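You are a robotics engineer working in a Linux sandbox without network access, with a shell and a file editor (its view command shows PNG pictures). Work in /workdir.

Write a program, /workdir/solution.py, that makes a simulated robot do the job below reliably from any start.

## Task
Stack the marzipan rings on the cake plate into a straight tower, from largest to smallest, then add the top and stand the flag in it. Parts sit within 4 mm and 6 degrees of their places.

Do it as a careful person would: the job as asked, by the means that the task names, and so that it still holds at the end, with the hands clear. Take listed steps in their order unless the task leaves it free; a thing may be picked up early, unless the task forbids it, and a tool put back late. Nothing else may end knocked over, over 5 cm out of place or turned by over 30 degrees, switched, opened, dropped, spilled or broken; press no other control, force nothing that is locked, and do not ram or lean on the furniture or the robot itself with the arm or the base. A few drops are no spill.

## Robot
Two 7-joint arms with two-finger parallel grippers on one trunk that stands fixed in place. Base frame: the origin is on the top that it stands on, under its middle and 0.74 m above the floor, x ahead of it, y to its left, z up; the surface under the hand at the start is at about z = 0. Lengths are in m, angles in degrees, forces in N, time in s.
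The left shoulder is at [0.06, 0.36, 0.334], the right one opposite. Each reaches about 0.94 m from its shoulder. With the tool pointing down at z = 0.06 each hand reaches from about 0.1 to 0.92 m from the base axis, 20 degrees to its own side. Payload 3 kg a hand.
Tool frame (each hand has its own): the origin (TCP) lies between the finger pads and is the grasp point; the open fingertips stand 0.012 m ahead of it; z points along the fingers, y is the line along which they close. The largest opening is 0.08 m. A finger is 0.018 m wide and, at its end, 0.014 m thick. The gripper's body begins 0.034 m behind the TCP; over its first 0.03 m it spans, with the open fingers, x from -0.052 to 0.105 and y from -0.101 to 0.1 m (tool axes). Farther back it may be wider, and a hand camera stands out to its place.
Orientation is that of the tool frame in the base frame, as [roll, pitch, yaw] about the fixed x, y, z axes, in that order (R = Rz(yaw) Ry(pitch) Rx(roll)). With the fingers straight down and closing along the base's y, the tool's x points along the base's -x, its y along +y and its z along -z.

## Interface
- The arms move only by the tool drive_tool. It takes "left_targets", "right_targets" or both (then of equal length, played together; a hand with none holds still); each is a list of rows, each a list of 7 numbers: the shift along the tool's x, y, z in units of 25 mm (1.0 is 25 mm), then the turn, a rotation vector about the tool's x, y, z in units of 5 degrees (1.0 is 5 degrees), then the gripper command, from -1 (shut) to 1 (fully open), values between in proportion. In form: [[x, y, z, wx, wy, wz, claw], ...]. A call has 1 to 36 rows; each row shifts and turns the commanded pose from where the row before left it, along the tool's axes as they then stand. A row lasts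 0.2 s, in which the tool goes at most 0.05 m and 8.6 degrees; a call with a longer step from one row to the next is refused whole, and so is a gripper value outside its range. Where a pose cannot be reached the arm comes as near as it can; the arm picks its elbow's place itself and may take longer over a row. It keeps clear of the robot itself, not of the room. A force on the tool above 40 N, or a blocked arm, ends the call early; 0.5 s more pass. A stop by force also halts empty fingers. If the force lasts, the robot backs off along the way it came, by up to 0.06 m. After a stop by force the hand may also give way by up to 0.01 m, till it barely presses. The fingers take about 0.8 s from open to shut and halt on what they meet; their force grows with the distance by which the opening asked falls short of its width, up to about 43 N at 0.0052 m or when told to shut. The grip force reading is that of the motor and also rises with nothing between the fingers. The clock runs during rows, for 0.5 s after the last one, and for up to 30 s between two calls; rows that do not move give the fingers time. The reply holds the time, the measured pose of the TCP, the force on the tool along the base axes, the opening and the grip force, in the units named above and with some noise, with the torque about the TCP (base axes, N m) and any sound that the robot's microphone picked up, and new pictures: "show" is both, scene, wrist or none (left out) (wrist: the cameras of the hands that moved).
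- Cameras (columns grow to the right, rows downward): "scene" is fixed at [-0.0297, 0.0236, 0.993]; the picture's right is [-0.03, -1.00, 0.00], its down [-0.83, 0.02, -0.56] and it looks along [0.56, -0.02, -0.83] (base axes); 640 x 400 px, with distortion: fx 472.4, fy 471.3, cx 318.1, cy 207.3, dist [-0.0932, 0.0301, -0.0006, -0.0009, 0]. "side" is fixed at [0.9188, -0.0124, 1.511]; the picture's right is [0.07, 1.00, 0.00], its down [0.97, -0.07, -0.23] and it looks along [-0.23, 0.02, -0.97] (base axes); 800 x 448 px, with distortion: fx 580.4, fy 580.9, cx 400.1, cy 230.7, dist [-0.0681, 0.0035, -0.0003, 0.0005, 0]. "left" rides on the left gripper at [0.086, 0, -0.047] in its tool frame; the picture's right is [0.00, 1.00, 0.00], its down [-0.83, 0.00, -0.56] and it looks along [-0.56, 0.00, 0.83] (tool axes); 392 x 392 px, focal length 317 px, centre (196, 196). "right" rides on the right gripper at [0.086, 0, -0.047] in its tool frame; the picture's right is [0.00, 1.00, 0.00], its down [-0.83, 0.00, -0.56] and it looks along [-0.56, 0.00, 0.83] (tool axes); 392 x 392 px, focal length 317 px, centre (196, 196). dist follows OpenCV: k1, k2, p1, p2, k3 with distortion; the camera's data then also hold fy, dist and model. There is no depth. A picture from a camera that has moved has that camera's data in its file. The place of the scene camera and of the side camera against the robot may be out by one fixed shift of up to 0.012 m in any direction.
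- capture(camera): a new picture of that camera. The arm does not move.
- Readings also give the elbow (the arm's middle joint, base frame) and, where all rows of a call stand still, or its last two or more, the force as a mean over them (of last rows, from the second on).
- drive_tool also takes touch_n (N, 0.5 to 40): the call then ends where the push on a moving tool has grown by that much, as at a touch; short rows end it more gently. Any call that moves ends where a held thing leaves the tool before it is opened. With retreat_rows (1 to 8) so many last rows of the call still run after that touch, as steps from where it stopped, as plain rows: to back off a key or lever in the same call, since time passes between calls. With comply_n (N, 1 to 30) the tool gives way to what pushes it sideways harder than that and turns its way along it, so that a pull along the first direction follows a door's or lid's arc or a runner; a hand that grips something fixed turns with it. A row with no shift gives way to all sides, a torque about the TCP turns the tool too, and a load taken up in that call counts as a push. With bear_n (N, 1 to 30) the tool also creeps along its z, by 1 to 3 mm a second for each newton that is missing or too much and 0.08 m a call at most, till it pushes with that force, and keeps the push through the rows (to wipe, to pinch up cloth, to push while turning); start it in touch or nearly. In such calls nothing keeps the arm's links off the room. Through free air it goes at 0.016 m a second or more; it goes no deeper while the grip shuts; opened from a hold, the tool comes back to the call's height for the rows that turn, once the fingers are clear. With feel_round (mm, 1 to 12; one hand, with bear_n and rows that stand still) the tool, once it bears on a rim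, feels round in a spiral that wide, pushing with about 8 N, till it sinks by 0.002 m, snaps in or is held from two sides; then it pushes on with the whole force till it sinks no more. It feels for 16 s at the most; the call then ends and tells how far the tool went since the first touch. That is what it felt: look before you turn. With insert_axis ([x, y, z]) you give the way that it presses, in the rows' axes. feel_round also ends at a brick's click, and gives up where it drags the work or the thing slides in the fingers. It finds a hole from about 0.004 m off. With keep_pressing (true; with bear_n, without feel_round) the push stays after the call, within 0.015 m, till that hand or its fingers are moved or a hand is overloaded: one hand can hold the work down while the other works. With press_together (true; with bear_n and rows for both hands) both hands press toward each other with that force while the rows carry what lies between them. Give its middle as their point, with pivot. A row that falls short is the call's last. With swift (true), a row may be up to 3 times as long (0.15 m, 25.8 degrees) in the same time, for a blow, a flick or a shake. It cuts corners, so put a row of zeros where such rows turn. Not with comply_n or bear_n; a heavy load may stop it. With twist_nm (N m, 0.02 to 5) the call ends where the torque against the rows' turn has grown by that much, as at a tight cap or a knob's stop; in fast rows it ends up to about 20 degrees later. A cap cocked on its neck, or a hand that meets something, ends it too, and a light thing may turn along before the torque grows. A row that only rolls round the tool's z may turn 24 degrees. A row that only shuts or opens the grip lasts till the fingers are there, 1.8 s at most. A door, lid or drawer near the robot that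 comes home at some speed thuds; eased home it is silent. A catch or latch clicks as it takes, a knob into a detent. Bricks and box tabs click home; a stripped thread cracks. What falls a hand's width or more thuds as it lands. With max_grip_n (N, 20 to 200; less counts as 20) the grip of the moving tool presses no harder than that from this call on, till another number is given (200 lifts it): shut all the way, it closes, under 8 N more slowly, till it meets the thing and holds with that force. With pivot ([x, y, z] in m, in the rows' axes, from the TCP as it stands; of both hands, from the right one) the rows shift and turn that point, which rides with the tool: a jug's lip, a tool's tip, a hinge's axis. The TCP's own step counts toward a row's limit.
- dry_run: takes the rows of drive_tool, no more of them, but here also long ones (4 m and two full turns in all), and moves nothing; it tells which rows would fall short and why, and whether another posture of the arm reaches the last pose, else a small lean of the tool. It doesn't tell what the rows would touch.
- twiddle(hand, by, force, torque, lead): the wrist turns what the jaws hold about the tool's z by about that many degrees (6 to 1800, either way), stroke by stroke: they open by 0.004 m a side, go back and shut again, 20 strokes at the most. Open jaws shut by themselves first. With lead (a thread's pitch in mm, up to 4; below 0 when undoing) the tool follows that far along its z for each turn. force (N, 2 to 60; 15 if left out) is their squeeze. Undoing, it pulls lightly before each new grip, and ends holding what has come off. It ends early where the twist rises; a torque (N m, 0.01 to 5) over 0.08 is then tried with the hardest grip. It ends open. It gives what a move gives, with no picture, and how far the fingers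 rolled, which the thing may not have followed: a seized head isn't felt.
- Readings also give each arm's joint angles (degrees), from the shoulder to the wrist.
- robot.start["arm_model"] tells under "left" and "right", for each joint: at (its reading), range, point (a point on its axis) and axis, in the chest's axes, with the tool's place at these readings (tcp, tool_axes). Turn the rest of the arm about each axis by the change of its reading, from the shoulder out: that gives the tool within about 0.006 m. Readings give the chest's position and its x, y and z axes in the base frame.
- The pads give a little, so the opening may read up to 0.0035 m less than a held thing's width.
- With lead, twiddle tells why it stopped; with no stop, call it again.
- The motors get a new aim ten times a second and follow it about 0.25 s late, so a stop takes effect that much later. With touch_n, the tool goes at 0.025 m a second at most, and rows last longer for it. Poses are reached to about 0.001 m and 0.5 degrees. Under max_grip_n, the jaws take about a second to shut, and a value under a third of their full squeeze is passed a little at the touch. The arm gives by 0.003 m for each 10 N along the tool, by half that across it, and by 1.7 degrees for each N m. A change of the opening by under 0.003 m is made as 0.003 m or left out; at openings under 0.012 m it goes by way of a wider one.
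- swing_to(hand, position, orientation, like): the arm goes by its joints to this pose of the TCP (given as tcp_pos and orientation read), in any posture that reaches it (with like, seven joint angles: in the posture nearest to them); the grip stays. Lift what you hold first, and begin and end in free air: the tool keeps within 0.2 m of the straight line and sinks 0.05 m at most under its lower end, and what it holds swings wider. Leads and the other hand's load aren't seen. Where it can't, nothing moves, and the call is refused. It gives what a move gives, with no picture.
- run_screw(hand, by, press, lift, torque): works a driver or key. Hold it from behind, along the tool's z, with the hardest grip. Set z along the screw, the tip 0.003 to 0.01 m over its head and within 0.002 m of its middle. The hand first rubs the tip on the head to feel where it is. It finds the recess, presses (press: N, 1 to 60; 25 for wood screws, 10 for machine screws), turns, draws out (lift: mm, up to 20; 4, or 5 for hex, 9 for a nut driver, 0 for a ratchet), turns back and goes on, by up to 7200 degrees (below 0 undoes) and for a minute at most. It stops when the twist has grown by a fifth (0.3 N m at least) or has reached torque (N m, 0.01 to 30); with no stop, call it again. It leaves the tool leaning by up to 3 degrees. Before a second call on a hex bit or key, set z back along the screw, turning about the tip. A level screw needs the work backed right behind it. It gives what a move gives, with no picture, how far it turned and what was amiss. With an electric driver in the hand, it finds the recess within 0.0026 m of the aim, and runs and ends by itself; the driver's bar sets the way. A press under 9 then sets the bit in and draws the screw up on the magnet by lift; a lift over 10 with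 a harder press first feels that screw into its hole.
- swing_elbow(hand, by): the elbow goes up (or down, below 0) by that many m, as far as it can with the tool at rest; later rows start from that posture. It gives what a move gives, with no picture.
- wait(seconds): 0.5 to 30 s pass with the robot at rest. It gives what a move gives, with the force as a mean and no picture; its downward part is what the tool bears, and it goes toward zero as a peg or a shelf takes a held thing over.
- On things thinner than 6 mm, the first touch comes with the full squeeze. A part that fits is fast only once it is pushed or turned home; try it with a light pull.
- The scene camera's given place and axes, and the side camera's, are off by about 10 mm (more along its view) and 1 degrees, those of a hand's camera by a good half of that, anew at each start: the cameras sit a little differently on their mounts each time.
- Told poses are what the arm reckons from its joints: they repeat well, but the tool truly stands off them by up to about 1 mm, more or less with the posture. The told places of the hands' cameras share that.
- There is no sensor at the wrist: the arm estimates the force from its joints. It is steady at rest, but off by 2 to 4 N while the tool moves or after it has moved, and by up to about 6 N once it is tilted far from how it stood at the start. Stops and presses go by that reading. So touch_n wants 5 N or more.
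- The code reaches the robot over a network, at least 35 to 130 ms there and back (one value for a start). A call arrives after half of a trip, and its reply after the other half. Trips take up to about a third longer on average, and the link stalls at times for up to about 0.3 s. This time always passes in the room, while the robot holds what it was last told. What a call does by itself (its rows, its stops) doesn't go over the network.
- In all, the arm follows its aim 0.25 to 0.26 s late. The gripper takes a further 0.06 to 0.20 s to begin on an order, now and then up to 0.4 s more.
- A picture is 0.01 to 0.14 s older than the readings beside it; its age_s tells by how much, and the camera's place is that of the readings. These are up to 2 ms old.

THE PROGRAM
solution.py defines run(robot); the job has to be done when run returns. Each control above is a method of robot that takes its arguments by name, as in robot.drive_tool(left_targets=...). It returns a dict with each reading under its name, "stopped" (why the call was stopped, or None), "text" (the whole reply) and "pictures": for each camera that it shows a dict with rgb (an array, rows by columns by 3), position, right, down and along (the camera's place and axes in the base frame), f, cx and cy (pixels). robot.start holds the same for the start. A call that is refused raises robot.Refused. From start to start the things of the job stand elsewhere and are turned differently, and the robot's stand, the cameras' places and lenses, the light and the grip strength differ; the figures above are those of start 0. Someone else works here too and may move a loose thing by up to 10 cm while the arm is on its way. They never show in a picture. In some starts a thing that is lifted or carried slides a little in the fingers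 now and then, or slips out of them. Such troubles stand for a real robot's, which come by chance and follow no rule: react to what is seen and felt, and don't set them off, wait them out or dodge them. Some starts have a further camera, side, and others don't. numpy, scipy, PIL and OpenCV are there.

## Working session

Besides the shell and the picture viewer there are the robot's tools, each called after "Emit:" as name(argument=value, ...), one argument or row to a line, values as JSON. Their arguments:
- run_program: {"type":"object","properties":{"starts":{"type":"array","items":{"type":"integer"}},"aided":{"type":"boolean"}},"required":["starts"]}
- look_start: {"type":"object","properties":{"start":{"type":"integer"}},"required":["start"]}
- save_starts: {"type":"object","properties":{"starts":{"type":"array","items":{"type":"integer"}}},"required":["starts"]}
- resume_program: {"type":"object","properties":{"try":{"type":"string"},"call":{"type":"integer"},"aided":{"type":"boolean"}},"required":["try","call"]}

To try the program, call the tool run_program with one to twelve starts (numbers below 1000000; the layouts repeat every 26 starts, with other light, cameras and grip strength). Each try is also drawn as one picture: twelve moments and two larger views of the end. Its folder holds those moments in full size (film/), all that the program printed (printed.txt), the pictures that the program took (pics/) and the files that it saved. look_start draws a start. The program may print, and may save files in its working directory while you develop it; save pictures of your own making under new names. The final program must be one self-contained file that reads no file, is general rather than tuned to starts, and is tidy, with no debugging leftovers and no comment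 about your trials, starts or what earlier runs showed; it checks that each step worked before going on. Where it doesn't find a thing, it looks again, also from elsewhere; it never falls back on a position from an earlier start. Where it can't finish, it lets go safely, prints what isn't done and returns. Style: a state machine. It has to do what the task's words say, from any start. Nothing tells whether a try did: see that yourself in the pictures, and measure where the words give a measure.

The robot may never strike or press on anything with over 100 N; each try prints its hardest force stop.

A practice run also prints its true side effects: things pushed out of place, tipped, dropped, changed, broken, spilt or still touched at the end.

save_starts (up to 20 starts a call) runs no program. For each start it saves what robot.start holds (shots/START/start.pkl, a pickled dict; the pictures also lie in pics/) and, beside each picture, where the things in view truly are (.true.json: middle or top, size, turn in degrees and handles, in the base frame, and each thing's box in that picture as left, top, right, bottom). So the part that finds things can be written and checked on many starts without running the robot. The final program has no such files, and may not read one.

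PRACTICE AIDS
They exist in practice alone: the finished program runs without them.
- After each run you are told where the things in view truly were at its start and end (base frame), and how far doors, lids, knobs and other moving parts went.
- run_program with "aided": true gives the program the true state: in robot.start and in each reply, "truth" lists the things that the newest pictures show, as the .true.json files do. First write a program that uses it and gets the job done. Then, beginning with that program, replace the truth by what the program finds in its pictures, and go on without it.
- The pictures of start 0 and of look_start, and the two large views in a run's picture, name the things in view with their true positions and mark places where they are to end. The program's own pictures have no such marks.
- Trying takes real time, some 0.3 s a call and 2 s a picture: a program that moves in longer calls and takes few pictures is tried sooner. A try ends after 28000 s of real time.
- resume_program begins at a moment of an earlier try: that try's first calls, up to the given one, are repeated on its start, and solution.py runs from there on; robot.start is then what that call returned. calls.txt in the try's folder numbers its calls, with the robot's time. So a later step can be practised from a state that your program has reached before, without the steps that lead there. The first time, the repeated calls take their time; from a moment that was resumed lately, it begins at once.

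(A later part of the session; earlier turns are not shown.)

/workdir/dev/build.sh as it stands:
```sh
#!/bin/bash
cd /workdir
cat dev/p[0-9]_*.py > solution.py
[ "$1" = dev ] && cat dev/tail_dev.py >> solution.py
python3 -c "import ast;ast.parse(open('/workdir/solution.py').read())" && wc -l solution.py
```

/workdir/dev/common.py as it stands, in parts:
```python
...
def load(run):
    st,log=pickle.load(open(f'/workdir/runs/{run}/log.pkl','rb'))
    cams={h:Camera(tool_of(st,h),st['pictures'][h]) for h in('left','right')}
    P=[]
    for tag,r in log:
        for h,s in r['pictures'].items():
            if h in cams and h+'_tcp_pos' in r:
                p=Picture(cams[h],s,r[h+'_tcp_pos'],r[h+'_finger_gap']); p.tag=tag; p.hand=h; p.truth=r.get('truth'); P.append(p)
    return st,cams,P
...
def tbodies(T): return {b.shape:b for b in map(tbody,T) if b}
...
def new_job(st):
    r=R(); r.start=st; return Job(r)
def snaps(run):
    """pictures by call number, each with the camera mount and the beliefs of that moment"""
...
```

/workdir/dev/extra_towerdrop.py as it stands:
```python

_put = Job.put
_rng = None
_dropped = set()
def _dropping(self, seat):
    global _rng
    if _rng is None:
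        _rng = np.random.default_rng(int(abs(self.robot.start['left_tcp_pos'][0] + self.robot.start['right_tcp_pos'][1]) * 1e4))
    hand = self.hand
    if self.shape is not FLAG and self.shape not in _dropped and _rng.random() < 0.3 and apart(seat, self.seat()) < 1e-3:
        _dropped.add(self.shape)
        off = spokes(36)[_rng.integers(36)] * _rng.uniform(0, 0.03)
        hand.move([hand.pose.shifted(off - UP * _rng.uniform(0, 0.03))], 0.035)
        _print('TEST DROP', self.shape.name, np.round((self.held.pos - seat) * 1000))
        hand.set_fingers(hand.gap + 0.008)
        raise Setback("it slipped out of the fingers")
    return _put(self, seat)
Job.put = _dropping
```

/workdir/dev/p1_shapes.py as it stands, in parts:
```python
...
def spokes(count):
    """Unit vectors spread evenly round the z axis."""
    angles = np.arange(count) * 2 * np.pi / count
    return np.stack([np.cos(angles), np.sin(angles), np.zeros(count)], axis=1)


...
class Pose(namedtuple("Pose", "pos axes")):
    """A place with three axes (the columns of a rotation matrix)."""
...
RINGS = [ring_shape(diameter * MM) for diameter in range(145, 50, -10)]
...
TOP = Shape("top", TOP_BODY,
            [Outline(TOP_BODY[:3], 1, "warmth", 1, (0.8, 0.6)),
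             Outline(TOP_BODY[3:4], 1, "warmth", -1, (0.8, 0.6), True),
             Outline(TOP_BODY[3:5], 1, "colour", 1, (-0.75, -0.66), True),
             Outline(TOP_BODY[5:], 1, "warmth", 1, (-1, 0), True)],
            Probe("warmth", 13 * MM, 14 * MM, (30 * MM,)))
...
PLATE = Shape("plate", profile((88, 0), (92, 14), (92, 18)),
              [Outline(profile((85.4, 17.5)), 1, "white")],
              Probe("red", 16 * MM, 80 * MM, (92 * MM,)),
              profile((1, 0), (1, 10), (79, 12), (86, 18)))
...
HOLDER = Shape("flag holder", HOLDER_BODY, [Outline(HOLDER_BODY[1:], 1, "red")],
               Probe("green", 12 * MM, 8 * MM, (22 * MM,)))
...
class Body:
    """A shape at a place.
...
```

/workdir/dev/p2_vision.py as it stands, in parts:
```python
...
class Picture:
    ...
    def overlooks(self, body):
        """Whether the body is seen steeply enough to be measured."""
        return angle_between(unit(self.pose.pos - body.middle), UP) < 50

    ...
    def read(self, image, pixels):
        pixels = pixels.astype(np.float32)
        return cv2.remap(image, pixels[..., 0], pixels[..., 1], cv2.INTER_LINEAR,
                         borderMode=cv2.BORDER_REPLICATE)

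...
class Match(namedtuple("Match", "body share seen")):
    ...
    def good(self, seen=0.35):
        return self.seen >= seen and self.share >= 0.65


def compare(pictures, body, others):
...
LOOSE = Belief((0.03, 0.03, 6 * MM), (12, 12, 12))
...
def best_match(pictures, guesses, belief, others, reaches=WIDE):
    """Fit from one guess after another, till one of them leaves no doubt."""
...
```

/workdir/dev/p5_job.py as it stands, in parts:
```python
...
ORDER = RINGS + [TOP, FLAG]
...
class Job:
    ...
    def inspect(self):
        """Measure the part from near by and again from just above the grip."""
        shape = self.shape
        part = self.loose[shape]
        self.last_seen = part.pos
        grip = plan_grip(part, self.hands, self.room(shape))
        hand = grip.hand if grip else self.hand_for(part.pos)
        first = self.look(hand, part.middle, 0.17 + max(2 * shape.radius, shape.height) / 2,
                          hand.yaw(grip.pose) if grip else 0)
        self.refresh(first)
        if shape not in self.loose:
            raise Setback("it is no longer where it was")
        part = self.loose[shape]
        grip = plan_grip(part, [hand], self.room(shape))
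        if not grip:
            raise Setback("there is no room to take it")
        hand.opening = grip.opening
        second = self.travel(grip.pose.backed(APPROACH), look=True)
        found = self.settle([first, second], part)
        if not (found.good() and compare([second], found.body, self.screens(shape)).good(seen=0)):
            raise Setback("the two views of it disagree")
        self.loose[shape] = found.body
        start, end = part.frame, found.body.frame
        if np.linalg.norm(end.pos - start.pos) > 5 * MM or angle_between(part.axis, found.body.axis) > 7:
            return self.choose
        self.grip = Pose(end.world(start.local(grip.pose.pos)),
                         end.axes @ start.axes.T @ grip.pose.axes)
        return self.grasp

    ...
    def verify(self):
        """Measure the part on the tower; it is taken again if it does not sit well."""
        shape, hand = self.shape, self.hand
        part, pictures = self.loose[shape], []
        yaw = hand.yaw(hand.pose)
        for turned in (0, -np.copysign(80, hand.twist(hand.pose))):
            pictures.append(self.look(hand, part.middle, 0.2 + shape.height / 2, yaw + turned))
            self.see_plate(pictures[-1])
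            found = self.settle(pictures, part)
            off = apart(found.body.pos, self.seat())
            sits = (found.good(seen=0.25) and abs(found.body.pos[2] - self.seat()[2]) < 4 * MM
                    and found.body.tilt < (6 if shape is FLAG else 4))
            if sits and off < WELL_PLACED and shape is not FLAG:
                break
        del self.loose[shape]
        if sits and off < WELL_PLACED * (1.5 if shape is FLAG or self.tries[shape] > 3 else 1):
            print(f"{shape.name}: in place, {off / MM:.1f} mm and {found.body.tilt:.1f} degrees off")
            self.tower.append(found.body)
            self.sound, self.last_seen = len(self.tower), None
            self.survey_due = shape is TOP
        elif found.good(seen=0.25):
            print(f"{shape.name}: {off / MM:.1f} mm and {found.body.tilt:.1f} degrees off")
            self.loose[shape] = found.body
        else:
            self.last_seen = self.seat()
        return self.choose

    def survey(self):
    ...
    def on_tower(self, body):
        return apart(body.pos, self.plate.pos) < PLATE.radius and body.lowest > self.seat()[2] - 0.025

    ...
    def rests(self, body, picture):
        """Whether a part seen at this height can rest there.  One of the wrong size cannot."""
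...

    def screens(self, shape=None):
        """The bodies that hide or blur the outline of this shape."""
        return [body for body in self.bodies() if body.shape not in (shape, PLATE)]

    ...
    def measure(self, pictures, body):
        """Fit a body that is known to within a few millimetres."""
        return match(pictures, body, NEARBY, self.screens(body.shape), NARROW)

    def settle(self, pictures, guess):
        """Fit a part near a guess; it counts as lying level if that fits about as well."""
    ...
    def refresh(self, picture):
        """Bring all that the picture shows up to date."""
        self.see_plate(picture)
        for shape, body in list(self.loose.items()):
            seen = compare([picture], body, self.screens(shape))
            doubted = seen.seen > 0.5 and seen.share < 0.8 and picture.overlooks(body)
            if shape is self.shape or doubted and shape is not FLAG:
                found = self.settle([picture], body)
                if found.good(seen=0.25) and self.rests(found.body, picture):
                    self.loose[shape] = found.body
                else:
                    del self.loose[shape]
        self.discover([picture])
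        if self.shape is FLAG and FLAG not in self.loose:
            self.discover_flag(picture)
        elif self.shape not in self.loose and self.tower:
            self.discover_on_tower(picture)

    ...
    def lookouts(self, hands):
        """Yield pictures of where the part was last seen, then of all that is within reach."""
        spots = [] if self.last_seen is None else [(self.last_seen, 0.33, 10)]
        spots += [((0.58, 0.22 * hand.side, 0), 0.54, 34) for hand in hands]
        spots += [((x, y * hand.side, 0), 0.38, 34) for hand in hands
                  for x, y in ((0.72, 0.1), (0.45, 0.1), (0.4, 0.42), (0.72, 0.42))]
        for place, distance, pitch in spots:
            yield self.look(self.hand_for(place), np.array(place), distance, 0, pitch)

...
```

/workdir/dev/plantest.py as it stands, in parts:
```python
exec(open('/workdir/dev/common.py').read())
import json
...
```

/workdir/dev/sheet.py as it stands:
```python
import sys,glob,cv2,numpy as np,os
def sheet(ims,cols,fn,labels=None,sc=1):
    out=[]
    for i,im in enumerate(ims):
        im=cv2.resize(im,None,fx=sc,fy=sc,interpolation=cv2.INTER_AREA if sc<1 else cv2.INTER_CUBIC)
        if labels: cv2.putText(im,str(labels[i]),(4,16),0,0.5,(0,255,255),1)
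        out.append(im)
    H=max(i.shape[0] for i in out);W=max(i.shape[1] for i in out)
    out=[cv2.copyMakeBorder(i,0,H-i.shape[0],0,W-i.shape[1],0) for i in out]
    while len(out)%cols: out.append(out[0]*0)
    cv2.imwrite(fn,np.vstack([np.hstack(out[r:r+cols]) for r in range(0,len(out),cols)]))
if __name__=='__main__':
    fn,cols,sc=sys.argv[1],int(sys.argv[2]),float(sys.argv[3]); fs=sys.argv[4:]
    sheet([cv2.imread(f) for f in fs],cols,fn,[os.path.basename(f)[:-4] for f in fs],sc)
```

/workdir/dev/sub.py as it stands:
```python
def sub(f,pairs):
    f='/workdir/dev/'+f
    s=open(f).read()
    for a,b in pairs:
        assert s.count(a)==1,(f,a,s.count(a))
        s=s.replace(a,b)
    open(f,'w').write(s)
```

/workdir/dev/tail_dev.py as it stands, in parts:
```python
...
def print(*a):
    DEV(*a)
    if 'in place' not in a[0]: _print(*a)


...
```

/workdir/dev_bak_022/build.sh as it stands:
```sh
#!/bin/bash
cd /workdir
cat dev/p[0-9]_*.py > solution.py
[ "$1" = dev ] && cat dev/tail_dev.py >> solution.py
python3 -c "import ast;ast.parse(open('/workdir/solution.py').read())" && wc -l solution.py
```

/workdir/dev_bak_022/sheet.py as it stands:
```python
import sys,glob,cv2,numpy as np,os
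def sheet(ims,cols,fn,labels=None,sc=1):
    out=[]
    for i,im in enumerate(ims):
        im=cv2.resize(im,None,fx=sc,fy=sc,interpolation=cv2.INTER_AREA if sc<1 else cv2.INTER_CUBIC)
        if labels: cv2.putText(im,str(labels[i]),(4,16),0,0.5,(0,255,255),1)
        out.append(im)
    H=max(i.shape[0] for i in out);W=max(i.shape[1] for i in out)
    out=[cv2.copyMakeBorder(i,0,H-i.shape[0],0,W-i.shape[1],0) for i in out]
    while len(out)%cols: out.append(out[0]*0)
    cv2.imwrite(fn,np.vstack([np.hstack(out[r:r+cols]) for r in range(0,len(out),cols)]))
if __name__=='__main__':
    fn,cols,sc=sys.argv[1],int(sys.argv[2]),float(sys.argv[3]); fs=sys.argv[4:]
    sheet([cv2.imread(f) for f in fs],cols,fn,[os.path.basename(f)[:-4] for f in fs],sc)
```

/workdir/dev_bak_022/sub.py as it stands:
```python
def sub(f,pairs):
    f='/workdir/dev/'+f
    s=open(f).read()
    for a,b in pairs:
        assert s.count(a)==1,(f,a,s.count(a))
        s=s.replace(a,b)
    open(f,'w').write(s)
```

```bash
cd /workdir; grep -A200 "TEST DROP\|55 mm ring: it slipped" runs/024_start62/dev.txt | sed -n '/55 mm ring: it slipped/,$p' | sed 's/ q=\[[^]]*\]//; s/ cpu=[0-9.]*//; s/ o=\[[^]]*\]//; s/ F=\[[^]]*\]//' | grep -v "^survey 1\|^survey [789]\|lookouts\|use/travel" | cut -c1-260 | head -130
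```

```text
55 mm ring: it slipped out of the fingers
   [156] t=365.4 recover 55 mm ring l 6 p=[0.4773, -0.0738, 0.2724] gap=0.0598 0.0 
   [159] t=378.0 survey/look/travel 55 mm ring r 15 p=[0.4101, -0.1914, 0.2535] gap=0.08 0.2 
   [160] t=380.7 survey/look/travel 55 mm ring r 10 p=[0.501, -0.1971, 0.2536] gap=0.08 0.0 
   [161] t=384.1 survey/look/travel 55 mm ring r 14 p=[0.5942, -0.103, 0.2543] gap=0.08 0.0 
survey 65 mm ring [ 0.1 -0.6] 0.72 1.54
   [162] t=388.2 inspect/look/travel 55 mm ring r 12 p=[0.5392, -0.1816, 0.1413] gap=0.08 0.1 
   [163] t=391.2 inspect/travel 55 mm ring r 11 p=[0.5367, -0.18, 0.0836] gap=0.0691 0.0 
   [164] t=392.7 grasp 55 mm ring r swing_elbow p=[0.5364, -0.1806, 0.084] gap=0.0691 0.0 
   [165] t=395.6 grasp 55 mm ring r 12 p=[0.5233, -0.1626, 0.0434] gap=0.0691 0.1 
share at grip 0.78 0.41 [-0.8 -0.2  0.6]
   [166] t=397.4 grasp 55 mm ring r 3 p=[0.5234, -0.1627, 0.0434] gap=0.0519 9.8 
   [168] t=399.2 grasp 55 mm ring r 5 p=[0.535, -0.1795, 0.072] gap=0.0519 9.3  held true [-0.1 -1.  14.6] tilt 146 est [-0.2 -0.   7.7]
   [169] t=403.0 carry/travel 55 mm ring r 15 p=[0.4652, -0.0689, 0.2467] gap=0.0519 9.7  held true [ 0.1 -0.  14.9] tilt 177 est [-0.2 -0.   7.7]
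imprint 0.581 [0. 0. 0.] [0. 0. 0.]
55 mm ring: it has shifted too far in the fingers
   [170] t=410.3 clear_away/put_aside/travel 55 mm ring r 16 p=[0.6393, -0.4527, 0.0821] gap=0.0519 9.7  held true [-0.6  0.2 14.1] tilt 177 est [-0.2 -0.   7.7]
   [171] t=412.1 clear_away/put_aside/put 55 mm ring r 6 p=[0.6397, -0.4528, 0.0378] gap=0.0519 9.8  held true [ 0.2 -0.5 14. ] tilt 177 est [-0.2 -0.   7.7]
imprint 0.658 [12.9  1.9  7.2] [ -2.5 -27.5   2.1]
   [172] t=415.8 clear_away/put_aside/put 55 mm ring r 7 p=[0.6435, -0.4381, 0.0361] gap=0.0519 9.7  held true [-1.4  0.2 13.9] tilt 168 est [ 9.2  2.2 13.9]
imprint 0.673 [15.6 -0.5  7.1] [  0.1 -21.7  -1. ]
   [173] t=419.0 clear_away/put_aside/put 55 mm ring r swing_elbow p=[0.6435, -0.4383, 0.0362] gap=0.0519 9.4  held true [-1.7  0.2 13.8] tilt 170 est [12.6 -0.5 14.2]
   [174] t=420.4 clear_away/put_aside/put 55 mm ring r 4 p=[0.6409, -0.4356, 0.0366] gap=0.0519 9.7  held true [-1.6 -0.6 13.6] tilt 176 est [12.6 -0.5 14.2]
imprint 0.678 [15.  -0.4  7.5] [  0.2 -22.6  -2.1]
   [175] t=423.0 clear_away/put_aside/put/shift_load 55 mm ring r 3 p=[0.6414, -0.4357, 0.0328] gap=0.0519 9.8 stopped in row 3 (right hand): the force on the tool changed by as much as was asked; the commanded pose now l held true [-1.2 -0.1 12.9] tilt 180 es
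   [176] t=424.4 clear_away/put_aside/put/let_go 55 mm ring r 3 p=[0.6414, -0.4357, 0.0328] gap=0.0649 0.0 
   [177] t=426.0 clear_away/put_aside/put/let_go 55 mm ring r 5 p=[0.6433, -0.4188, 0.0629] gap=0.0649 0.1 
   [178] t=429.0 survey/look/travel 55 mm ring r 12 p=[0.4093, -0.19, 0.2539] gap=0.0798 0.0 
   [179] t=431.9 survey/look/travel 55 mm ring r 11 p=[0.5016, -0.1969, 0.2534] gap=0.0798 0.0 
   [180] t=435.3 survey/look/travel 55 mm ring r 14 p=[0.5938, -0.1027, 0.2541] gap=0.0798 0.1 
survey 65 mm ring [ 0.5 -0.9] 0.7 1.54
   [181] t=441.5 inspect/look/travel 55 mm ring r 23 p=[0.6203, -0.4709, 0.1374] gap=0.0798 0.0 
   [182] t=443.3 inspect/travel 55 mm ring r 5 p=[0.643, -0.4378, 0.0714] gap=0.0689 0.1 
   [183] t=446.2 grasp 55 mm ring r 11 p=[0.6437, -0.4383, 0.0272] gap=0.0689 0.2 
share at grip 0.59 0.66 [-0.1  0.2 -1.1]
   [184] t=448.1 grasp 55 mm ring r 3 p=[0.6437, -0.4383, 0.0273] gap=0.0523 9.4 
   [186] t=449.7 grasp 55 mm ring r 5 p=[0.6444, -0.4389, 0.0625] gap=0.0523 9.0  held true [4.  0.5 7.5] tilt 180 est [0.  0.  6.5]
   [187] t=454.6 carry/travel 55 mm ring r 20 p=[0.4626, -0.0691, 0.2444] gap=0.0523 8.2  held true [4.6 0.1 7.4] tilt 180 est [0.  0.  6.5]
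imprint 0.957 [0. 0. 0.] [0. 0. 0.]
   [188] t=456.4 set_down/put 55 mm ring r 6 p=[0.4649, -0.0701, 0.2012] gap=0.0523 9.0  held true [ 4.1 -0.3  8.2] tilt 179 est [0.  0.  6.5]
imprint 0.96 [ 0.6 -0.2 -0.6] [ 0.7 -0.2  0.6]
   [189] t=458.0 set_down/put/shift_load 55 mm ring r 4 p=[0.4659, -0.0685, 0.1907] gap=0.0521 8.5 stopped in row 4 (right hand): the force on the tool changed by as much as was asked; the commanded pose now l held true [3.8 0.  6.7] tilt 180 est [ 0.6 -0.3  5
   [190] t=459.4 set_down/put/let_go 55 mm ring r 3 p=[0.4659, -0.0685, 0.1907] gap=0.0651 0.1 
   [191] t=461.0 set_down/put/let_go 55 mm ring r 5 p=[0.4661, -0.0686, 0.2259] gap=0.0651 0.1 
   [192] t=462.8 verify/look/travel 55 mm ring r 6 p=[0.4413, -0.0904, 0.3101] gap=0.08 0.1 
55 mm ring: in place, 1.7 mm and 0.0 degrees off
   [194] t=471.1 inspect/look/travel top l 21 p=[0.7109, 0.0199, 0.1251] gap=0.0798 0.1 
   [195] t=475.1 inspect/travel top l 15 p=[0.7047, 0.0042, 0.0673] gap=0.0571 0.1 
   [196] t=478.2 grasp top l 12 p=[0.6958, 0.0039, 0.0218] gap=0.0571 0.0 
share at grip 0.98 0.56 [ 0.7 -0.1 -0.2]
   [197] t=480.1 grasp top l 3 p=[0.6958, 0.0039, 0.0217] gap=0.0395 11.3 
   [198] t=481.6 grasp top l 5 p=[0.7068, 0.004, 0.055] gap=0.0395 11.7  held true [ 0.8 -0.   2.9] tilt 18 est [ 0.5 -0.   2.5]
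   [199] t=485.8 carry/travel top l 17 p=[0.4639, -0.0719, 0.2634] gap=0.0395 11.7  held true [0.6 0.6 2.5] tilt 1 est [ 0.5 -0.   2.5]
held 0.79 0.33 [-1.4 -0.4 14.8] [ 0.138 -0.002 -0.99 ]
   [200] t=487.2 set_down top l 4 p=[0.4604, -0.0733, 0.2445] gap=0.0395 11.6  held true [0.3 0.  2.6] tilt 1 est [ 0.5 -0.4  1.1]
   [201] t=488.6 set_down top l 3 p=[0.4603, -0.0732, 0.2444] gap=0.0475 0.1  held true [-3.8  0.5 39.3] tilt 0 est [ 0.5 -0.4  1.1]
top: it slipped out of the fingers
   [202] t=490.3 recover top l 6 p=[0.4551, -0.0759, 0.2837] gap=0.0475 0.1 
   [217] t=561.1 survey/look/travel top r 18 p=[0.4103, -0.1911, 0.2623] gap=0.08 0.1 
   [218] t=563.8 survey/look/travel top r 10 p=[0.5012, -0.1985, 0.2621] gap=0.08 0.0 
   [220] t=571.0 survey/look/use top r swing_to p=[0.6599, -0.46, 0.3345] gap=0.08 0.1 
   [221] t=577.3 survey/look/travel top r 28 p=[0.596, -0.1036, 0.2607] gap=0.08 0.1 
survey 65 mm ring [-0.1 -0.1] 0.5 0.33
survey 55 mm ring [-3.3 -0.5] 0.45 0.56
   [222] t=583.8 inspect/look/travel top r 20 p=[0.4525, -0.0916, 0.3178] gap=0.08 0.0 
   [223] t=586.6 inspect/travel top r 5 p=[0.462, -0.0735, 0.2531] gap=0.0561 0.1 
   [224] t=589.7 grasp top r 12 p=[0.4619, -0.0734, 0.2081] gap=0.0561 0.1 
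share at grip 0.89 0.33 [0.  0.1 0. ]
   [225] t=591.5 grasp top r 3 p=[0.4619, -0.0734, 0.2081] gap=0.0391 9.3 
   [226] t=593.1 grasp top r 5 p=[0.462, -0.0736, 0.2429] gap=0.0391 10.2  held true [-0.5  0.4  2.9] tilt 0 est [0.  0.  1.3]
   [227] t=594.5 carry/travel top r 4 p=[0.4653, -0.0714, 0.2626] gap=0.0391 9.5  held true [-0.1  0.5  2.6] tilt 0 est [0.  0.  1.3]
held 1.0 0.32 [ 0.1  0.  15.3] [-0.001  0.001 -1.   ]
   [228] t=596.3 set_down/put top r 6 p=[0.4651, -0.0709, 0.2186] gap=0.0391 9.6  held true [0.2 0.  2.6] tilt 0 est [0.1 0.  1.6]
held 1.0 0.14 [-0.   0.1 15.3] [ 0.     0.001 -1.   ]
   [229] t=597.7 set_down/put/shift_load top r 4 p=[0.4652, -0.0711, 0.2094] gap=0.0391 9.2  held true [0.1 0.2 3.4] tilt 0 est [-0.   0.1  1.5]
   [230] t=599.1 set_down/put/let_go top r 3 p=[0.4652, -0.0711, 0.2094] gap=0.0521 0.1 
   [231] t=600.6 set_down/put/let_go top r 5 p=[0.4649, -0.0712, 0.2437] gap=0.0521 0.0 
   [232] t=602.5 verify/look/travel top r 6 p=[0.4435, -0.0979, 0.3371] gap=0.08 0.0 
top: in place, 0.7 mm and 0.0 degrees off
   [233] t=605.1 survey/look/travel flag r 8 p=[0.4101, -0.1917, 0.2641] gap=0.08 0.0 
   [234] t=607.8 survey/look/travel flag r 10 p=[0.5005, -0.1984, 0.2644] gap=0.08 0.1 
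   [235] t=611.2 survey/look/travel flag r 14 p=[0.5942, -0.1041, 0.264] gap=0.08 0.1 
survey 65 mm ring [-0.2 -0.3] 0.61 0.33
survey 55 mm ring [-3.5 -0.5] 0.66 0.51
55 mm ring: has moved, 3.6 mm off
survey top [ 0.1 -1.2] 0.81 2.14
   [236] t=618.3 inspect/look/travel top r 23 p=[0.4496, -0.0852, 0.3185] gap=0.08 0.0 
   [237] t=620.8 inspect/travel top r 5 p=[0.465, -0.071, 0.2518] gap=0.0561 0.0 
   [238] t=623.7 grasp top r 11 p=[0.4654, -0.0701, 0.2083] gap=0.0561 0.1 
share at grip 0.83 0.35 [-0.5 -0.1  0.3]
   [239] t=625.5 grasp top r 3 p=[0.4654, -0.0701, 0.2083] gap=0.0391 8.3 
   [240] t=627.1 grasp top r 5 p=[0.4654, -0.0703, 0.2429] gap=0.0391 8.2  held true [0.1 0.5 2.9] tilt 0 est [ 0.  -0.   1.3]
   [241] t=633.3 clear_away/put_aside/travel top r 27 p=[0.6342, -0.4608, 0.0821] gap=0.0391 7.8  held true [ 0.3 -0.   3.1] tilt 0 est [ 0.  -0.   1.3]
   [242] t=635.1 clear_away/put_aside/put top r 6 p=[0.6335, -0.4595, 0.0373] gap=0.0391 8.1  held true [0.1 0.7 3.3] tilt 0 est [ 0.  -0.   1.3]
held 1.0 0.33 [ 0.3  0.  15.8] [-0.002  0.001 -1.   ]
   [243] t=636.5 clear_away/put_aside/put/shift_load top r 4 p=[0.6334, -0.4597, 0.0273] gap=0.0391 8.1  held true [0.5 0.  3.3] tilt 0 est [0.2 0.  2. ]
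   [244] t=637.9 clear_away/put_aside/put/let_go top r 3 p=[0.6334, -0.4597, 0.0272] gap=0.0521 0.2 
   [245] t=639.4 clear_away/put_aside/put/let_go top r 5 p=[0.6334, -0.4589, 0.0621] gap=0.0521 0.1 
   [246] t=643.5 inspect/look/travel 55 mm ring r 14 p=[0.4598, -0.0953, 0.3017] gap=0.08 0.1 
   [247] t=646.4 inspect/travel 55 mm ring r 8 p=[0.4639, -0.0667, 0.2358] gap=0.0689 0.2 
   [248] t=649.3 grasp 55 mm ring r 11 p=[0.4627, -0.0673, 0.1906] gap=0.0689 0.1 
share at grip 0.43 0.19 [-0.9  0.  -0.6]
   [249] t=651.1 grasp 55 mm ring r 3 p=[0.4627, -0.0673, 0.1907] gap=0.0521 8.8 
   [251] t=652.8 grasp 55 mm ring r 5 p=[0.4624, -0.0676, 0.2253] gap=0.0521 8.2  held true [ 3.8 -0.3  7.3] tilt 180 est [-0.   0.   6.5]
   [252] t=654.2 carry/travel 55 mm ring r 4 p=[0.4653, -0.0691, 0.2465] gap=0.0521 9.1  held true [3.  0.4 7.5] tilt 180 est [-0.   0.   6.5]
imprint 0.992 [ 0.1  0.  -0. ] [ 0.1 -0.   0. ]
   [253] t=656.1 set_down/put 55 mm ring r 6 p=[0.4656, -0.0697, 0.2011] gap=0.0521 8.9  held true [ 3.6 -0.2  7.1] tilt 180 est [ 0.1 -0.   6.5]
imprint 0.999 [ 0.  0. -0.] [ 0.1 -0.1  0. ]
   [254] t=657.5 set_down/put/shift_load 55 mm ring r 4 p=[0.4653, -0.0706, 0.1909] gap=0.0521 9.1  held true [ 3.8 -0.4  6.9] tilt 180 est [ 0.  -0.   6.5]
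   [255] t=658.9 set_down/put/let_go 55 mm ring r 3 p=[0.4653, -0.0706, 0.1908] gap=0.0651 0.1 
   [256] t=660.5 set_down/put/let_go 55 mm ring r 5 p=[0.465, -0.0705, 0.2261] gap=0.0651 0.1 
   [257] t=662.1 verify/look/travel 55 mm ring r 5 p=[0.478, -0.099, 0.3105] gap=0.08 0.1 
55 mm ring: in place, 0.1 mm and 0.0 degrees off
   [258] t=665.6 inspect/look/travel top r 13 p=[0.6187, -0.4732, 0.1355] gap=0.08 0.1 
   [259] t=667.4 inspect/travel top r 5 p=[0.6333, -0.4595, 0.0716] gap=0.0563 0.0 
   [260] t=670.5 grasp top r 12 p=[0.6337, -0.4601, 0.0261] gap=0.0563 0.1 
share at grip 0.92 0.59 [0.6 0.1 0.2]
   [261] t=672.5 grasp top r 3 p=[0.6337, -0.4601, 0.0261] gap=0.0391 8.1 
   [262] t=674.1 grasp top r 5 p=[0.6336, -0.4593, 0.0613] gap=0.0389 8.9  held true [0.3 0.6 2.3] tilt 0 est [0.  0.  1.3]
   [263] t=679.5 carry/travel top r 22 p=[0.466, -0.071, 0.2615] gap=0.0389 8.4  held true [-0.  -0.   2.5] tilt 0 est [0.  0.  1.3]
held 1.0 0.28 [ 0.3  0.  14.9] [-0.003  0.001 -1.   ]
   [264] t=681.4 set_down/put top r 6 p=[0.4655, -0.0708, 0.2188] gap=0.0389 8.5  held true [0.5 0.2 1.8] tilt 0 est [0.2 0.  1.2]
held 1.0 0.13 [-0.   0.  14.8] [ 0.  0. -1.]
   [265] t=682.8 set_down/put/shift_load top r 4 p=[0.4653, -0.0713, 0.208] gap=0.0389 9.1  held true [0.  0.4 2. ] tilt 0 est [-0.   0.   1.1]
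   [266] t=684.1 set_down/put/let_go top r 3 p=[0.4653, -0.0713, 0.208] gap=0.0519 0.1 
   [267] t=685.7 set_down/put/let_go top r 5 p=[0.4652, -0.0713, 0.2435] gap=0.0519 0.1 
   [268] t=687.5 verify/look/travel top r 6 p=[0.4387, -0.0939, 0.3365] gap=0.0798 0.1 
top: in place, 0.6 mm and 0.0 degrees off
   [269] t=690.4 survey/look/travel flag r 9 p=[0.4098, -0.1911, 0.2643] gap=0.0798 0.1 
   [270] t=693.0 survey/look/travel flag r 10 p=[0.5001, -0.199, 0.2644] gap=0.0798 0.1 
```

```bash
cd /workdir; cat > /tmp/nf.py <<'E'
exec(open('/workdir/dev/common.py').read())
for run,sh in (('024_start60',RINGS[7]),('024_start61',RINGS[8]),('024_start64',TOP)):
    S=snaps(run); st,log=pickle.load(open(f'/workdir/runs/{run}/log.pkl','rb'))
    k=0
    for n,p in S.items():
        if not (p.tag.endswith(sh.name) and p.tag.startswith(('search','inspect'))): continue
        T=tbodies(p.truth)
        if sh not in T or T[sh].pos[2]<.1: continue
        k+=1
        if k>7: break
        J=new_job(st); B=p.before; J.plate=B[PLATE]; J.holder=B[HOLDER]; J.board=Pose(J.holder.pos,np.eye(3)); i=ORDER.index(sh)
        J.tower=[B[s] for s in ORDER[:i]]; J.loose={s:b for s,b in B.items() if s in ORDER[i+1:]}
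        below,seat=J.tower[-1],J.seat()
        m=J.measure([p],below)
        guesses = [Body(sh, place) for place in (seat, *(seat + 0.012 * spokes(6)))]
        b=best_match([p], guesses, LOOSE, J.screens()); f=J.settle([p],b.body)
        g=J.settle([p],B[sh]) if sh in B else None
        print(run,n,p.tag[:14],p.overlooks(below),'below',round(m.share,2),'best',round(b.share,2),round(b.seen,2),'settle',round(f.share,2),round(f.seen,2),((f.body.pos-T[sh].pos)*1000),round(f.body.tilt,1),J.rests(f.body,p),'| known',g and (round(g.share,2),round(g.seen,2),(g.body.pos-T[sh].pos)*1000,(B[sh].pos-T[sh].pos)*1000))
E
python3 /tmp/nf.py
```

```text
024_start60 147 search/lookout True below 0.26 best 0.99 0.45 settle 0.99 0.45 [ 0.87 -0.25 -0.38] 0.1 True | known None
024_start60 151 inspect/look/t True below 0.8 best 1.0 0.33 settle 1.0 0.18 [ 0.38 -0.69 -0.54] 0.0 True | known (np.float64(1.0), 0.18, array([ 0.38, -0.69, -0.54]), array([ 0.87, -0.25, -0.38]))
024_start60 153 search/lookout True below 0.36 best 0.97 0.41 settle 0.97 0.41 [ 0.58 -0.46 -0.52] 0.0 True | known None
024_start60 154 inspect/look/t True below 0.79 best 0.98 0.35 settle 0.97 0.22 [ 0.45 -0.7  -0.57] 0.0 True | known (np.float64(0.97), 0.22, array([ 0.45, -0.7 , -0.57]), array([ 0.58, -0.46, -0.53]))
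024_start60 156 search/lookout True below 0.35 best 0.97 0.42 settle 0.97 0.42 [ 0.42 -0.58 -0.53] 0.0 True | known None
024_start60 157 inspect/look/t True below 0.77 best 1.0 0.31 settle 1.0 0.18 [ 0.59 -0.55 -0.55] 0.0 True | known (np.float64(1.0), 0.18, array([ 0.59, -0.55, -0.55]), array([ 0.42, -0.57, -0.54]))
024_start60 159 search/lookout True below 0.37 best 0.97 0.41 settle 0.97 0.41 [ 0.36 -0.3  -0.54] 0.0 True | known None
024_start61 127 search/lookout True below 0.37 best 0.97 0.44 settle 0.95 0.43 [ 1.29 -0.92 -0.38] 0.1 True | known None
024_start61 131 inspect/look/t True below 0.6 best 1.0 0.36 settle 1.0 0.19 [ 1.   -0.99 -0.47] 0.0 True | known (np.float64(1.0), 0.19, array([ 1.  , -0.99, -0.47]), array([ 1.29, -0.92, -0.38]))
024_start61 133 search/lookout True below 0.76 best 1.0 0.22 settle 1.0 0.22 [ 0.78 -0.29 -0.49] 0.0 True | known None
024_start61 135 search/lookout True below 0.48 best 0.73 0.19 settle 0.78 0.18 [10.88 30.87  0.73] 17.2 True | known None
024_start61 137 search/lookout True below 0.38 best 0.9 0.22 settle 0.9 0.22 [ 1.03 -0.82 -0.49] 0.0 True | known None
024_start61 139 search/lookout False below 0.0 best 0.0 0.0 settle 0.0 0.0 [ 8.5   7.39 -0.49] 0.0 True | known None
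024_start61 140 search/lookout True below 0.4 best 0.97 0.27 settle 0.97 0.28 [-0.12 -1.46 -0.49] 0.0 True | known None
024_start64 246 search/lookout True below 0.26 best 1.0 0.15 settle 1.0 0.15 [ 1.01 -0.37  0.79] 0.0 True | known None
024_start64 247 search/lookout True below 0.0 best 1.0 0.1 settle 1.0 0.1 [ 0.16 -0.5   0.78] 0.0 True | known None
024_start64 249 search/lookout True below 1.0 best 0.0 0.0 settle 0.0 0.0 [-2.11  4.17  0.78] 0.0 True | known None
024_start64 251 search/lookout True below 0.11 best 0.37 0.2 settle 0.45 0.64 [17.28 39.06 -4.14] 32.5 True | known None
024_start64 252 search/lookout True below 0.0 best 0.0 0.0 settle 0.0 0.0 [-2.14  3.84  0.77] 0.0 True | known None
024_start64 253 search/lookout False below 0.0 best 0.0 0.0 settle 0.0 0.0 [-1.58  4.08  0.77] 0.0 True | known None
024_start64 254 search/lookout False below 0.0 best 0.0 0.0 settle 0.0 0.0 [-1.58  4.08  0.77] 0.0 True | known None
```

```bash
cd /workdir/dev; cat > _e.py <<'E'
from sub import sub
sub('p5_job.py',[
("""        if not (found.good() and compare([second], found.body, self.screens(shape)).good(seen=0)):
""","""        if not (self.credible(found, 0.35)
                and compare([second], found.body, self.screens(shape)).good(seen=0)):
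"""),
("""                if found.good(seen=0.25) and self.rests(found.body, picture):
""","""                if self.credible(found, 0.25) and self.rests(found.body, picture):
"""),
("""    def screens(self, shape=None):""",'''    def credible(self, found, seen):
        """On the tower, the rings below take up half of a part's outline."""
        return found.good(seen / 2 if self.on_tower(found.body) else seen)

    def screens(self, shape=None):'''),
("""        spots = [] if self.last_seen is None else [(self.last_seen, 0.33, 10)]
""","""        spots = [] if self.last_seen is None else [(self.last_seen, 0.33, 10)]
        spots += [(self.seat(), 0.24, 10)] if self.tower else []
"""),
('''"""Yield pictures of where the part was last seen, then of all that is within reach."""''',
 '''"""Yield pictures of where the part was last seen, the tower and all that is in reach."""'''),
("""        else:
            self.last_seen = self.seat()
""","""        else:
            self.last_seen = self.plate.pos
"""),
])
E
python3 _e.py; rm _e.py; ./build.sh dev; cd ..; grep -c "" runs/024_start6*/dev.txt; grep -h "^survey" runs/024_start6[0135]/dev.txt | awk '{print $2, $(NF-1), $NF}' | sort | awk '{a[$1]=a[$1]" "$2"/"$3} END{for(k in a) print k, a[k]}' | sort -n; grep -B6 "two views" runs/024_start6[24]/dev.txt | cut -c1-200
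```

```text
1690 solution.py
runs/024_start60/dev.txt:215
runs/024_start61/dev.txt:235
runs/024_start62/dev.txt:402
runs/024_start63/dev.txt:268
runs/024_start64/dev.txt:344
runs/024_start65/dev.txt:360
top  0.67/2.13 0.84/2.12
55  0.74/0.5 0.82/0.56
65  0.62/0.33 0.88/0.26
75  0.58/0.25 0.65/0.28 0.73/0.25
85  0.67/0.23 0.76/0.22 0.81/0.22 0.92/0.23
95  0.67/0.21 0.85/0.2 0.86/0.21 0.86/0.22 0.87/0.39 0.9/0.2
105  0.69/0.2 0.77/0.19 0.82/0.22 0.85/0.11 0.88/0.22 0.91/0.19 0.94/0.22
115  0.82/0.2 0.83/0.18 0.83/0.2 0.88/0.19 0.89/0.18 0.92/0.19 0.92/0.2 0.95/0.17
125  0.79/0.43 0.85/0.17 0.88/0.87 0.89/0.14 0.93/0.15 0.93/0.16 0.93/0.17 0.98/0.16 1.0/0.16 1.0/0.16
135  0.53/0.13 0.62/0.26 0.65/0.14 0.68/0.13 0.74/0.14 0.75/0.13 0.78/0.13 0.78/0.13 0.79/0.15 0.8/0.11 0.8/0.11 0.98/0.14
145  0.57/1.24 0.7/1.02 0.73/1.16 0.74/0.94 0.8/0.79 0.8/0.8 0.82/0.8 0.84/0.79 0.86/0.79 0.87/0.8 0.88/0.79 0.88/0.81 0.88/1.38 0.94/3.0 0.94/3.0
runs/024_start62/dev.txt-   [36] t=103.7 cpu=0.0 set_down/put/let_go 135 mm ring l 5 p=[0.5221, -0.0795, 0.0902] o=[-179.9, -0.3, 80.2] F=[-0.6, 0.5, 0.8] gap=0.0304 0.1 q=[30, 36, 14, 107, -14, 40, -
runs/024_start62/dev.txt-   [37] t=105.7 cpu=0.2 verify/look/travel 135 mm ring l 6 p=[0.4707, -0.0374, 0.1715] o=[-179.8, 0.2, 80.2] F=[0.8, 2.0, -2.0] gap=0.08 0.0 q=[26, 18, 19, 122, -8, 42, -50] 
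runs/024_start62/dev.txt-135 mm ring: in place, 0.5 mm and 0.2 degrees off
runs/024_start62/dev.txt-   [38] t=110.0 cpu=0.4 inspect/look/use/travel 125 mm ring l 17 p=[0.6599, 0.4596, 0.3352] o=[-180.0, 0.1, -180.0] F=[0.9, 1.4, 1.7] gap=0.08 0.1 q=[-2, 10, -8, 105, 2, 65, -
runs/024_start62/dev.txt-   [39] t=112.4 cpu=0.1 inspect/look/travel 125 mm ring r 9 p=[0.5878, -0.4608, 0.1651] o=[179.9, -0.1, -140.1] F=[-0.1, -1.8, 0.7] gap=0.08 0.0 q=[-9, 12, -2, 130, 1, 38, -51
runs/024_start62/dev.txt-   [40] t=114.5 cpu=0.3 inspect/travel 125 mm ring r 6 p=[0.588, -0.3896, 0.0711] o=[179.9, 0.0, -140.0] F=[-1.5, -0.9, -0.8] gap=0.034 0.0 q=[-4, 24, 0, 131, 0, 25, -43]  MOV
runs/024_start62/dev.txt:125 mm ring: the two views of it disagree
--
runs/024_start64/dev.txt-   [101] t=272.7 cpu=0.0 set_down/put/let_go 115 mm ring l 5 p=[0.6575, 0.0547, 0.1277] o=[-176.4, -1.4, 139.8] F=[-1.8, 0.7, 0.0] gap=0.0296 0.1 q=[32, 37, -6, 96, 9, 50, -20
runs/024_start64/dev.txt-   [102] t=274.5 cpu=0.0 verify/look/travel 115 mm ring l 6 p=[0.6007, 0.036, 0.2066] o=[-179.9, 0.0, 140.0] F=[-0.2, 1.3, -0.6] gap=0.0802 0.0 q=[38, 22, -8, 108, 4, 50, -12]
runs/024_start64/dev.txt-115 mm ring: in place, 0.1 mm and 0.1 degrees off
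runs/024_start64/dev.txt-   [103] t=278.1 cpu=0.4 inspect/look/use/travel 105 mm ring l 13 p=[0.6605, 0.4606, 0.3337] o=[-179.7, 0.1, 180.0] F=[-1.4, 0.8, 0.0] gap=0.0802 0.0 q=[17, 12, -29, 105, 7, 6
runs/024_start64/dev.txt-   [104] t=280.9 cpu=0.1 inspect/look/travel 105 mm ring r 11 p=[0.6377, -0.2169, 0.1567] o=[180.0, -0.1, -120.3] F=[0.5, -0.1, 0.5] gap=0.0802 0.0 q=[4, 22, 10, 117, -6, 42, 
runs/024_start64/dev.txt-   [105] t=283.3 cpu=0.6 inspect/travel 105 mm ring r 6 p=[0.6938, -0.2044, 0.0713] o=[180.0, 0.1, -120.0] F=[-1.3, -0.2, 1.1] gap=0.038 0.0 q=[6, 39, 8, 103, -8, 38, -41]  MO
runs/024_start64/dev.txt:105 mm ring: the two views of it disagree
```

```bash
cd /workdir/dev; ./build.sh dev; cat extra_towerdrop.py >> ../solution.py
```

```text
1690 solution.py
```

Emit:
run_program(
  starts=[60,61,64,66],
  aided=true,
)

```text
start 60: the program ran to its end; ended at 558 s after 232 calls; force stops 0; side effects: none; picture: runs/025_start60/film.png
truly, at the start (base frame, m): blue-rimmed cake plate middle [0.471, -0.012, 0.02], turned 11.0 degrees; marzipan ring middle [0.382, -0.407, 0.017], turned 88.0 degrees; marzipan ring middle [0.459, 0.213, 0.02], turned 5.0 degrees; marzipan ring middle [0.638, -0.42, 0.02], turned -135.0 degrees; marzipan ring middle [0.445, 0.382, 0.02], turned -60.0 degrees; marzipan ring middle [0.43, -0.187, 0.02], turned 91.0 degrees; marzipan ring middle [0.641, 0.339, 0.02], turned -21.0 degrees; marzipan ring middle [0.585, -0.209, 0.02], turned 91.0 degrees; marzipan ring middle [0.598, 0.226, 0.02], turned 91.0 degrees; marzipan ring middle [0.695, -0.134, 0.02], turned -174.0 degrees; marzipan ring middle [0.594, 0.145, 0.02], turned -175.0 degrees; marzipan top middle [0.665, -0.054, 0.024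], turned 144.0 degrees; cake flag middle [0.651, 0.068, 0.064], turned 91.0 degrees; cake board middle [0.527, -0.005, 0.013], turned 91.0 degrees
truly, at the end (base frame, m): blue-rimmed cake plate middle [0.471, -0.012, 0.02], turned 11.0 degrees; marzipan ring middle [0.471, -0.012, 0.031], turned 87.0 degrees; marzipan ring middle [0.471, -0.013, 0.048], turned -10.0 degrees; marzipan ring middle [0.472, -0.013, 0.065], turned -135.0 degrees; marzipan ring middle [0.471, -0.013, 0.082], turned -60.0 degrees; marzipan ring middle [0.472, -0.012, 0.099], turned 89.0 degrees; marzipan ring middle [0.473, -0.012, 0.116], turned -22.0 degrees; marzipan ring middle [0.473, -0.012, 0.133], turned 91.0 degrees; marzipan ring middle [0.473, -0.012, 0.15], turned 89.0 degrees; marzipan ring middle [0.471, -0.012, 0.167], turned -172.0 degrees; marzipan ring middle [0.472, -0.012, 0.184], turned 172.0 degrees; marzipan top middle [0.471, -0.015, 0.205], turned 144.0 degrees; cake flag middle [0.471, 0.008, 0.248], turned 90.0 degrees
TEST DROP 115 mm ring [-11.  18.  38.]
115 mm ring: it slipped out of the fingers
TEST DROP 105 mm ring [-1. -1. 32.]
105 mm ring: it slipped out of the fingers
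TEST DROP 75 mm ring [  2. -12.  37.]
75 mm ring: it slipped out of the fingers
TEST DROP 55 mm ring [15. -7. 41.]
55 mm ring: it slipped out of the fingers
The tower is complete.

start 61: the program ran to its end; ended at 447 s after 188 calls; force stops 0; side effects: none; picture: runs/025_start61/film.png
truly, at the start (base frame, m): blue-rimmed cake plate middle [0.467, -0.003, 0.02], turned 90.0 degrees; marzipan ring middle [0.363, -0.366, 0.02], turned -32.0 degrees; marzipan ring middle [0.421, 0.182, 0.02], turned 90.0 degrees; marzipan ring middle [0.631, -0.408, 0.02], turned 59.0 degrees; marzipan ring middle [0.373, 0.382, 0.02], turned 44.0 degrees; marzipan ring middle [0.407, -0.173, 0.02], turned -176.0 degrees; marzipan ring middle [0.621, 0.405, 0.02], turned -53.0 degrees; marzipan ring middle [0.569, -0.207, 0.02], turned 90.0 degrees; marzipan ring middle [0.579, 0.25, 0.02], turned -142.0 degrees; marzipan ring middle [0.638, -0.127, 0.02], turned 90.0 degrees; marzipan ring middle [0.678, 0.217, 0.02], turned -1.0 degrees; marzipan top middle [0.675, -0.031, 0.024], turned -122.0 degrees; cake flag middle [0.637, 0.07, 0.064], turned 90.0 degrees; cake board middle [0.512, -0.003, 0.013], turned 90.0 degrees
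truly, at the end (base frame, m): blue-rimmed cake plate middle [0.467, -0.003, 0.02], turned 90.0 degrees; marzipan ring middle [0.467, -0.004, 0.031], turned -34.0 degrees; marzipan ring middle [0.466, -0.003, 0.048], turned 61.0 degrees; marzipan ring middle [0.467, -0.004, 0.065], turned 59.0 degrees; marzipan ring middle [0.466, -0.003, 0.082], turned 43.0 degrees; marzipan ring middle [0.467, -0.003, 0.099], turned -176.0 degrees; marzipan ring middle [0.466, -0.003, 0.116], turned -52.0 degrees; marzipan ring middle [0.467, -0.004, 0.133], turned 88.0 degrees; marzipan ring middle [0.465, -0.003, 0.15], turned -142.0 degrees; marzipan ring middle [0.467, -0.004, 0.167], turned 90.0 degrees; marzipan ring middle [0.466, -0.003, 0.184], turned -1.0 degrees; marzipan top middle [0.466, -0.004, 0.205], turned -120.0 degrees; cake flag middle [0.466, 0.019, 0.248], turned 91.0 degrees
truly, parts that move: gift tray left inner wall turns from 90 (shut) to 0 (open) degrees: -0 at the start, -0 to -0 on the way, -0 at the end; settle lid turns from 0 (shut) to 97 (open) degrees: -0 at the start, -0 to -0 on the way, -0 at the end
85 mm ring: the two views of it disagree
TEST DROP 65 mm ring [-8. -7. 46.]
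65 mm ring: it slipped out of the fingers
The tower is complete.

start 64: the program ran to its end; ended at 333 s after 127 calls; force stops 0; side effects: none; picture: runs/025_start64/film.png
truly, at the start (base frame, m): blue-rimmed cake plate middle [0.624, 0.017, 0.02], turned 89.0 degrees; marzipan ring middle [0.516, -0.342, 0.02], turned -84.0 degrees; marzipan ring middle [0.581, 0.202, 0.02], turned 89.0 degrees; marzipan ring middle [0.757, -0.389, 0.02], turned -98.0 degrees; marzipan ring middle [0.579, 0.409, 0.02], turned 7.0 degrees; marzipan ring middle [0.657, -0.183, 0.02], turned 104.0 degrees; marzipan ring middle [0.831, 0.424, 0.018], turned -83.0 degrees; marzipan ring middle [0.796, -0.216, 0.02], turned 74.0 degrees; marzipan ring middle [0.747, 0.245, 0.02], turned 89.0 degrees; marzipan ring middle [0.793, -0.11, 0.02], turned 89.0 degrees; marzipan ring middle [0.732, 0.462, 0.015], turned -100.0 degrees; marzipan top middle [0.812, -0.031, 0.024], turned 144.0 degrees; cake flag middle [0.795, 0.086, 0.064], turned 89.0 degrees; ring cake leaflet middle [0.333, 0.067, 0.133], turned 79.0 degrees
truly, at the end (base frame, m): blue-rimmed cake plate middle [0.624, 0.017, 0.02], turned 89.0 degrees; marzipan ring middle [0.624, 0.017, 0.031], turned -84.0 degrees; marzipan ring middle [0.624, 0.016, 0.048], turned 120.0 degrees; marzipan ring middle [0.625, 0.016, 0.065], turned -83.0 degrees; marzipan ring middle [0.623, 0.018, 0.082], turned 7.0 degrees; marzipan ring middle [0.63, -0.011, 0.099], turned 105.0 degrees; marzipan ring middle [0.832, 0.424, 0.018], turned -83.0 degrees; marzipan ring middle [0.795, -0.216, 0.02], turned 74.0 degrees; marzipan ring middle [0.747, 0.245, 0.02], turned 89.0 degrees; marzipan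 ring middle [0.793, -0.11, 0.02], turned 89.0 degrees; marzipan ring middle [0.732, 0.463, 0.015], turned -100.0 degrees; marzipan top middle [0.812, -0.031, 0.024], turned 144.0 degrees; cake flag middle [0.795, 0.086, 0.064], turned 89.0 degrees
TEST DROP 135 mm ring [-0. 12. 43.]
135 mm ring: it slipped out of the fingers
TEST DROP 125 mm ring [ 1.  1. 36.]
125 mm ring: it slipped out of the fingers
105 mm ring: the two views of it disagree
105 mm ring: the fingers met something on the way down
105 mm ring: the fingers met something on the way down
105 mm ring: the fingers met something on the way down
105 mm ring: the fingers met something on the way down
105 mm ring: the fingers met something on the way down
TEST DROP 105 mm ring [  5. -27.  47.]
105 mm ring: it slipped out of the fingers
Not done: 105 mm ring, 95 mm ring, 85 mm ring, 75 mm ring, 65 mm ring, 55 mm ring, top, flag

start 66: the program ran to its end; ended at 25 s after 7 calls; force stops 0; side effects: none; picture: runs/025_start66/film.png
truly, at the start (base frame, m): blue-rimmed cake plate middle [0.523, -0.065, 0.02], turned 92.0 degrees; marzipan ring middle [0.462, -0.398, 0.02], turned -177.0 degrees; marzipan ring middle [0.471, 0.118, 0.02], turned 92.0 degrees; marzipan ring middle [0.699, -0.433, 0.02], turned -152.0 degrees; marzipan ring middle [0.398, 0.328, 0.018], turned -89.0 degrees; marzipan ring middle [0.475, -0.247, 0.02], turned 92.0 degrees; marzipan ring middle [0.668, 0.348, 0.02], turned 178.0 degrees; marzipan ring middle [0.63, -0.266, 0.02], turned 92.0 degrees; marzipan ring middle [0.605, 0.215, 0.02], turned -68.0 degrees; marzipan ring middle [0.736, -0.283, 0.02], turned -74.0 degrees; marzipan ring middle [0.723, 0.203, 0.02], turned 69.0 degrees;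 marzipan top middle [0.747, 0.099, 0.019], turned -171.0 degrees; cake flag middle [0.69, 0.012, 0.064], turned 92.0 degrees; cake board middle [0.568, -0.063, 0.013], turned 92.0 degrees
truly, at the end (base frame, m): blue-rimmed cake plate middle [0.523, -0.065, 0.02], turned 92.0 degrees; marzipan ring middle [0.462, -0.398, 0.02], turned -177.0 degrees; marzipan ring middle [0.471, 0.118, 0.02], turned 92.0 degrees; marzipan ring middle [0.699, -0.433, 0.02], turned -152.0 degrees; marzipan ring middle [0.398, 0.328, 0.018], turned -89.0 degrees; marzipan ring middle [0.475, -0.247, 0.02], turned 92.0 degrees; marzipan ring middle [0.668, 0.348, 0.02], turned 178.0 degrees; marzipan ring middle [0.63, -0.266, 0.02], turned 92.0 degrees; marzipan ring middle [0.605, 0.215, 0.02], turned -68.0 degrees; marzipan ring middle [0.736, -0.283, 0.02], turned -74.0 degrees; marzipan ring middle [0.723, 0.203, 0.02], turned 69.0 degrees; marzipan top middle [0.747, 0.099, 0.019], turned -171.0 degrees; cake flag middle [0.69, 0.012, 0.064], turned 92.0 degrees
Not done: 145 mm ring, 135 mm ring, 125 mm ring, 115 mm ring, 105 mm ring, 95 mm ring, 85 mm ring, 75 mm ring, 65 mm ring, 55 mm ring, top, flag
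the plate or the board was not found
```

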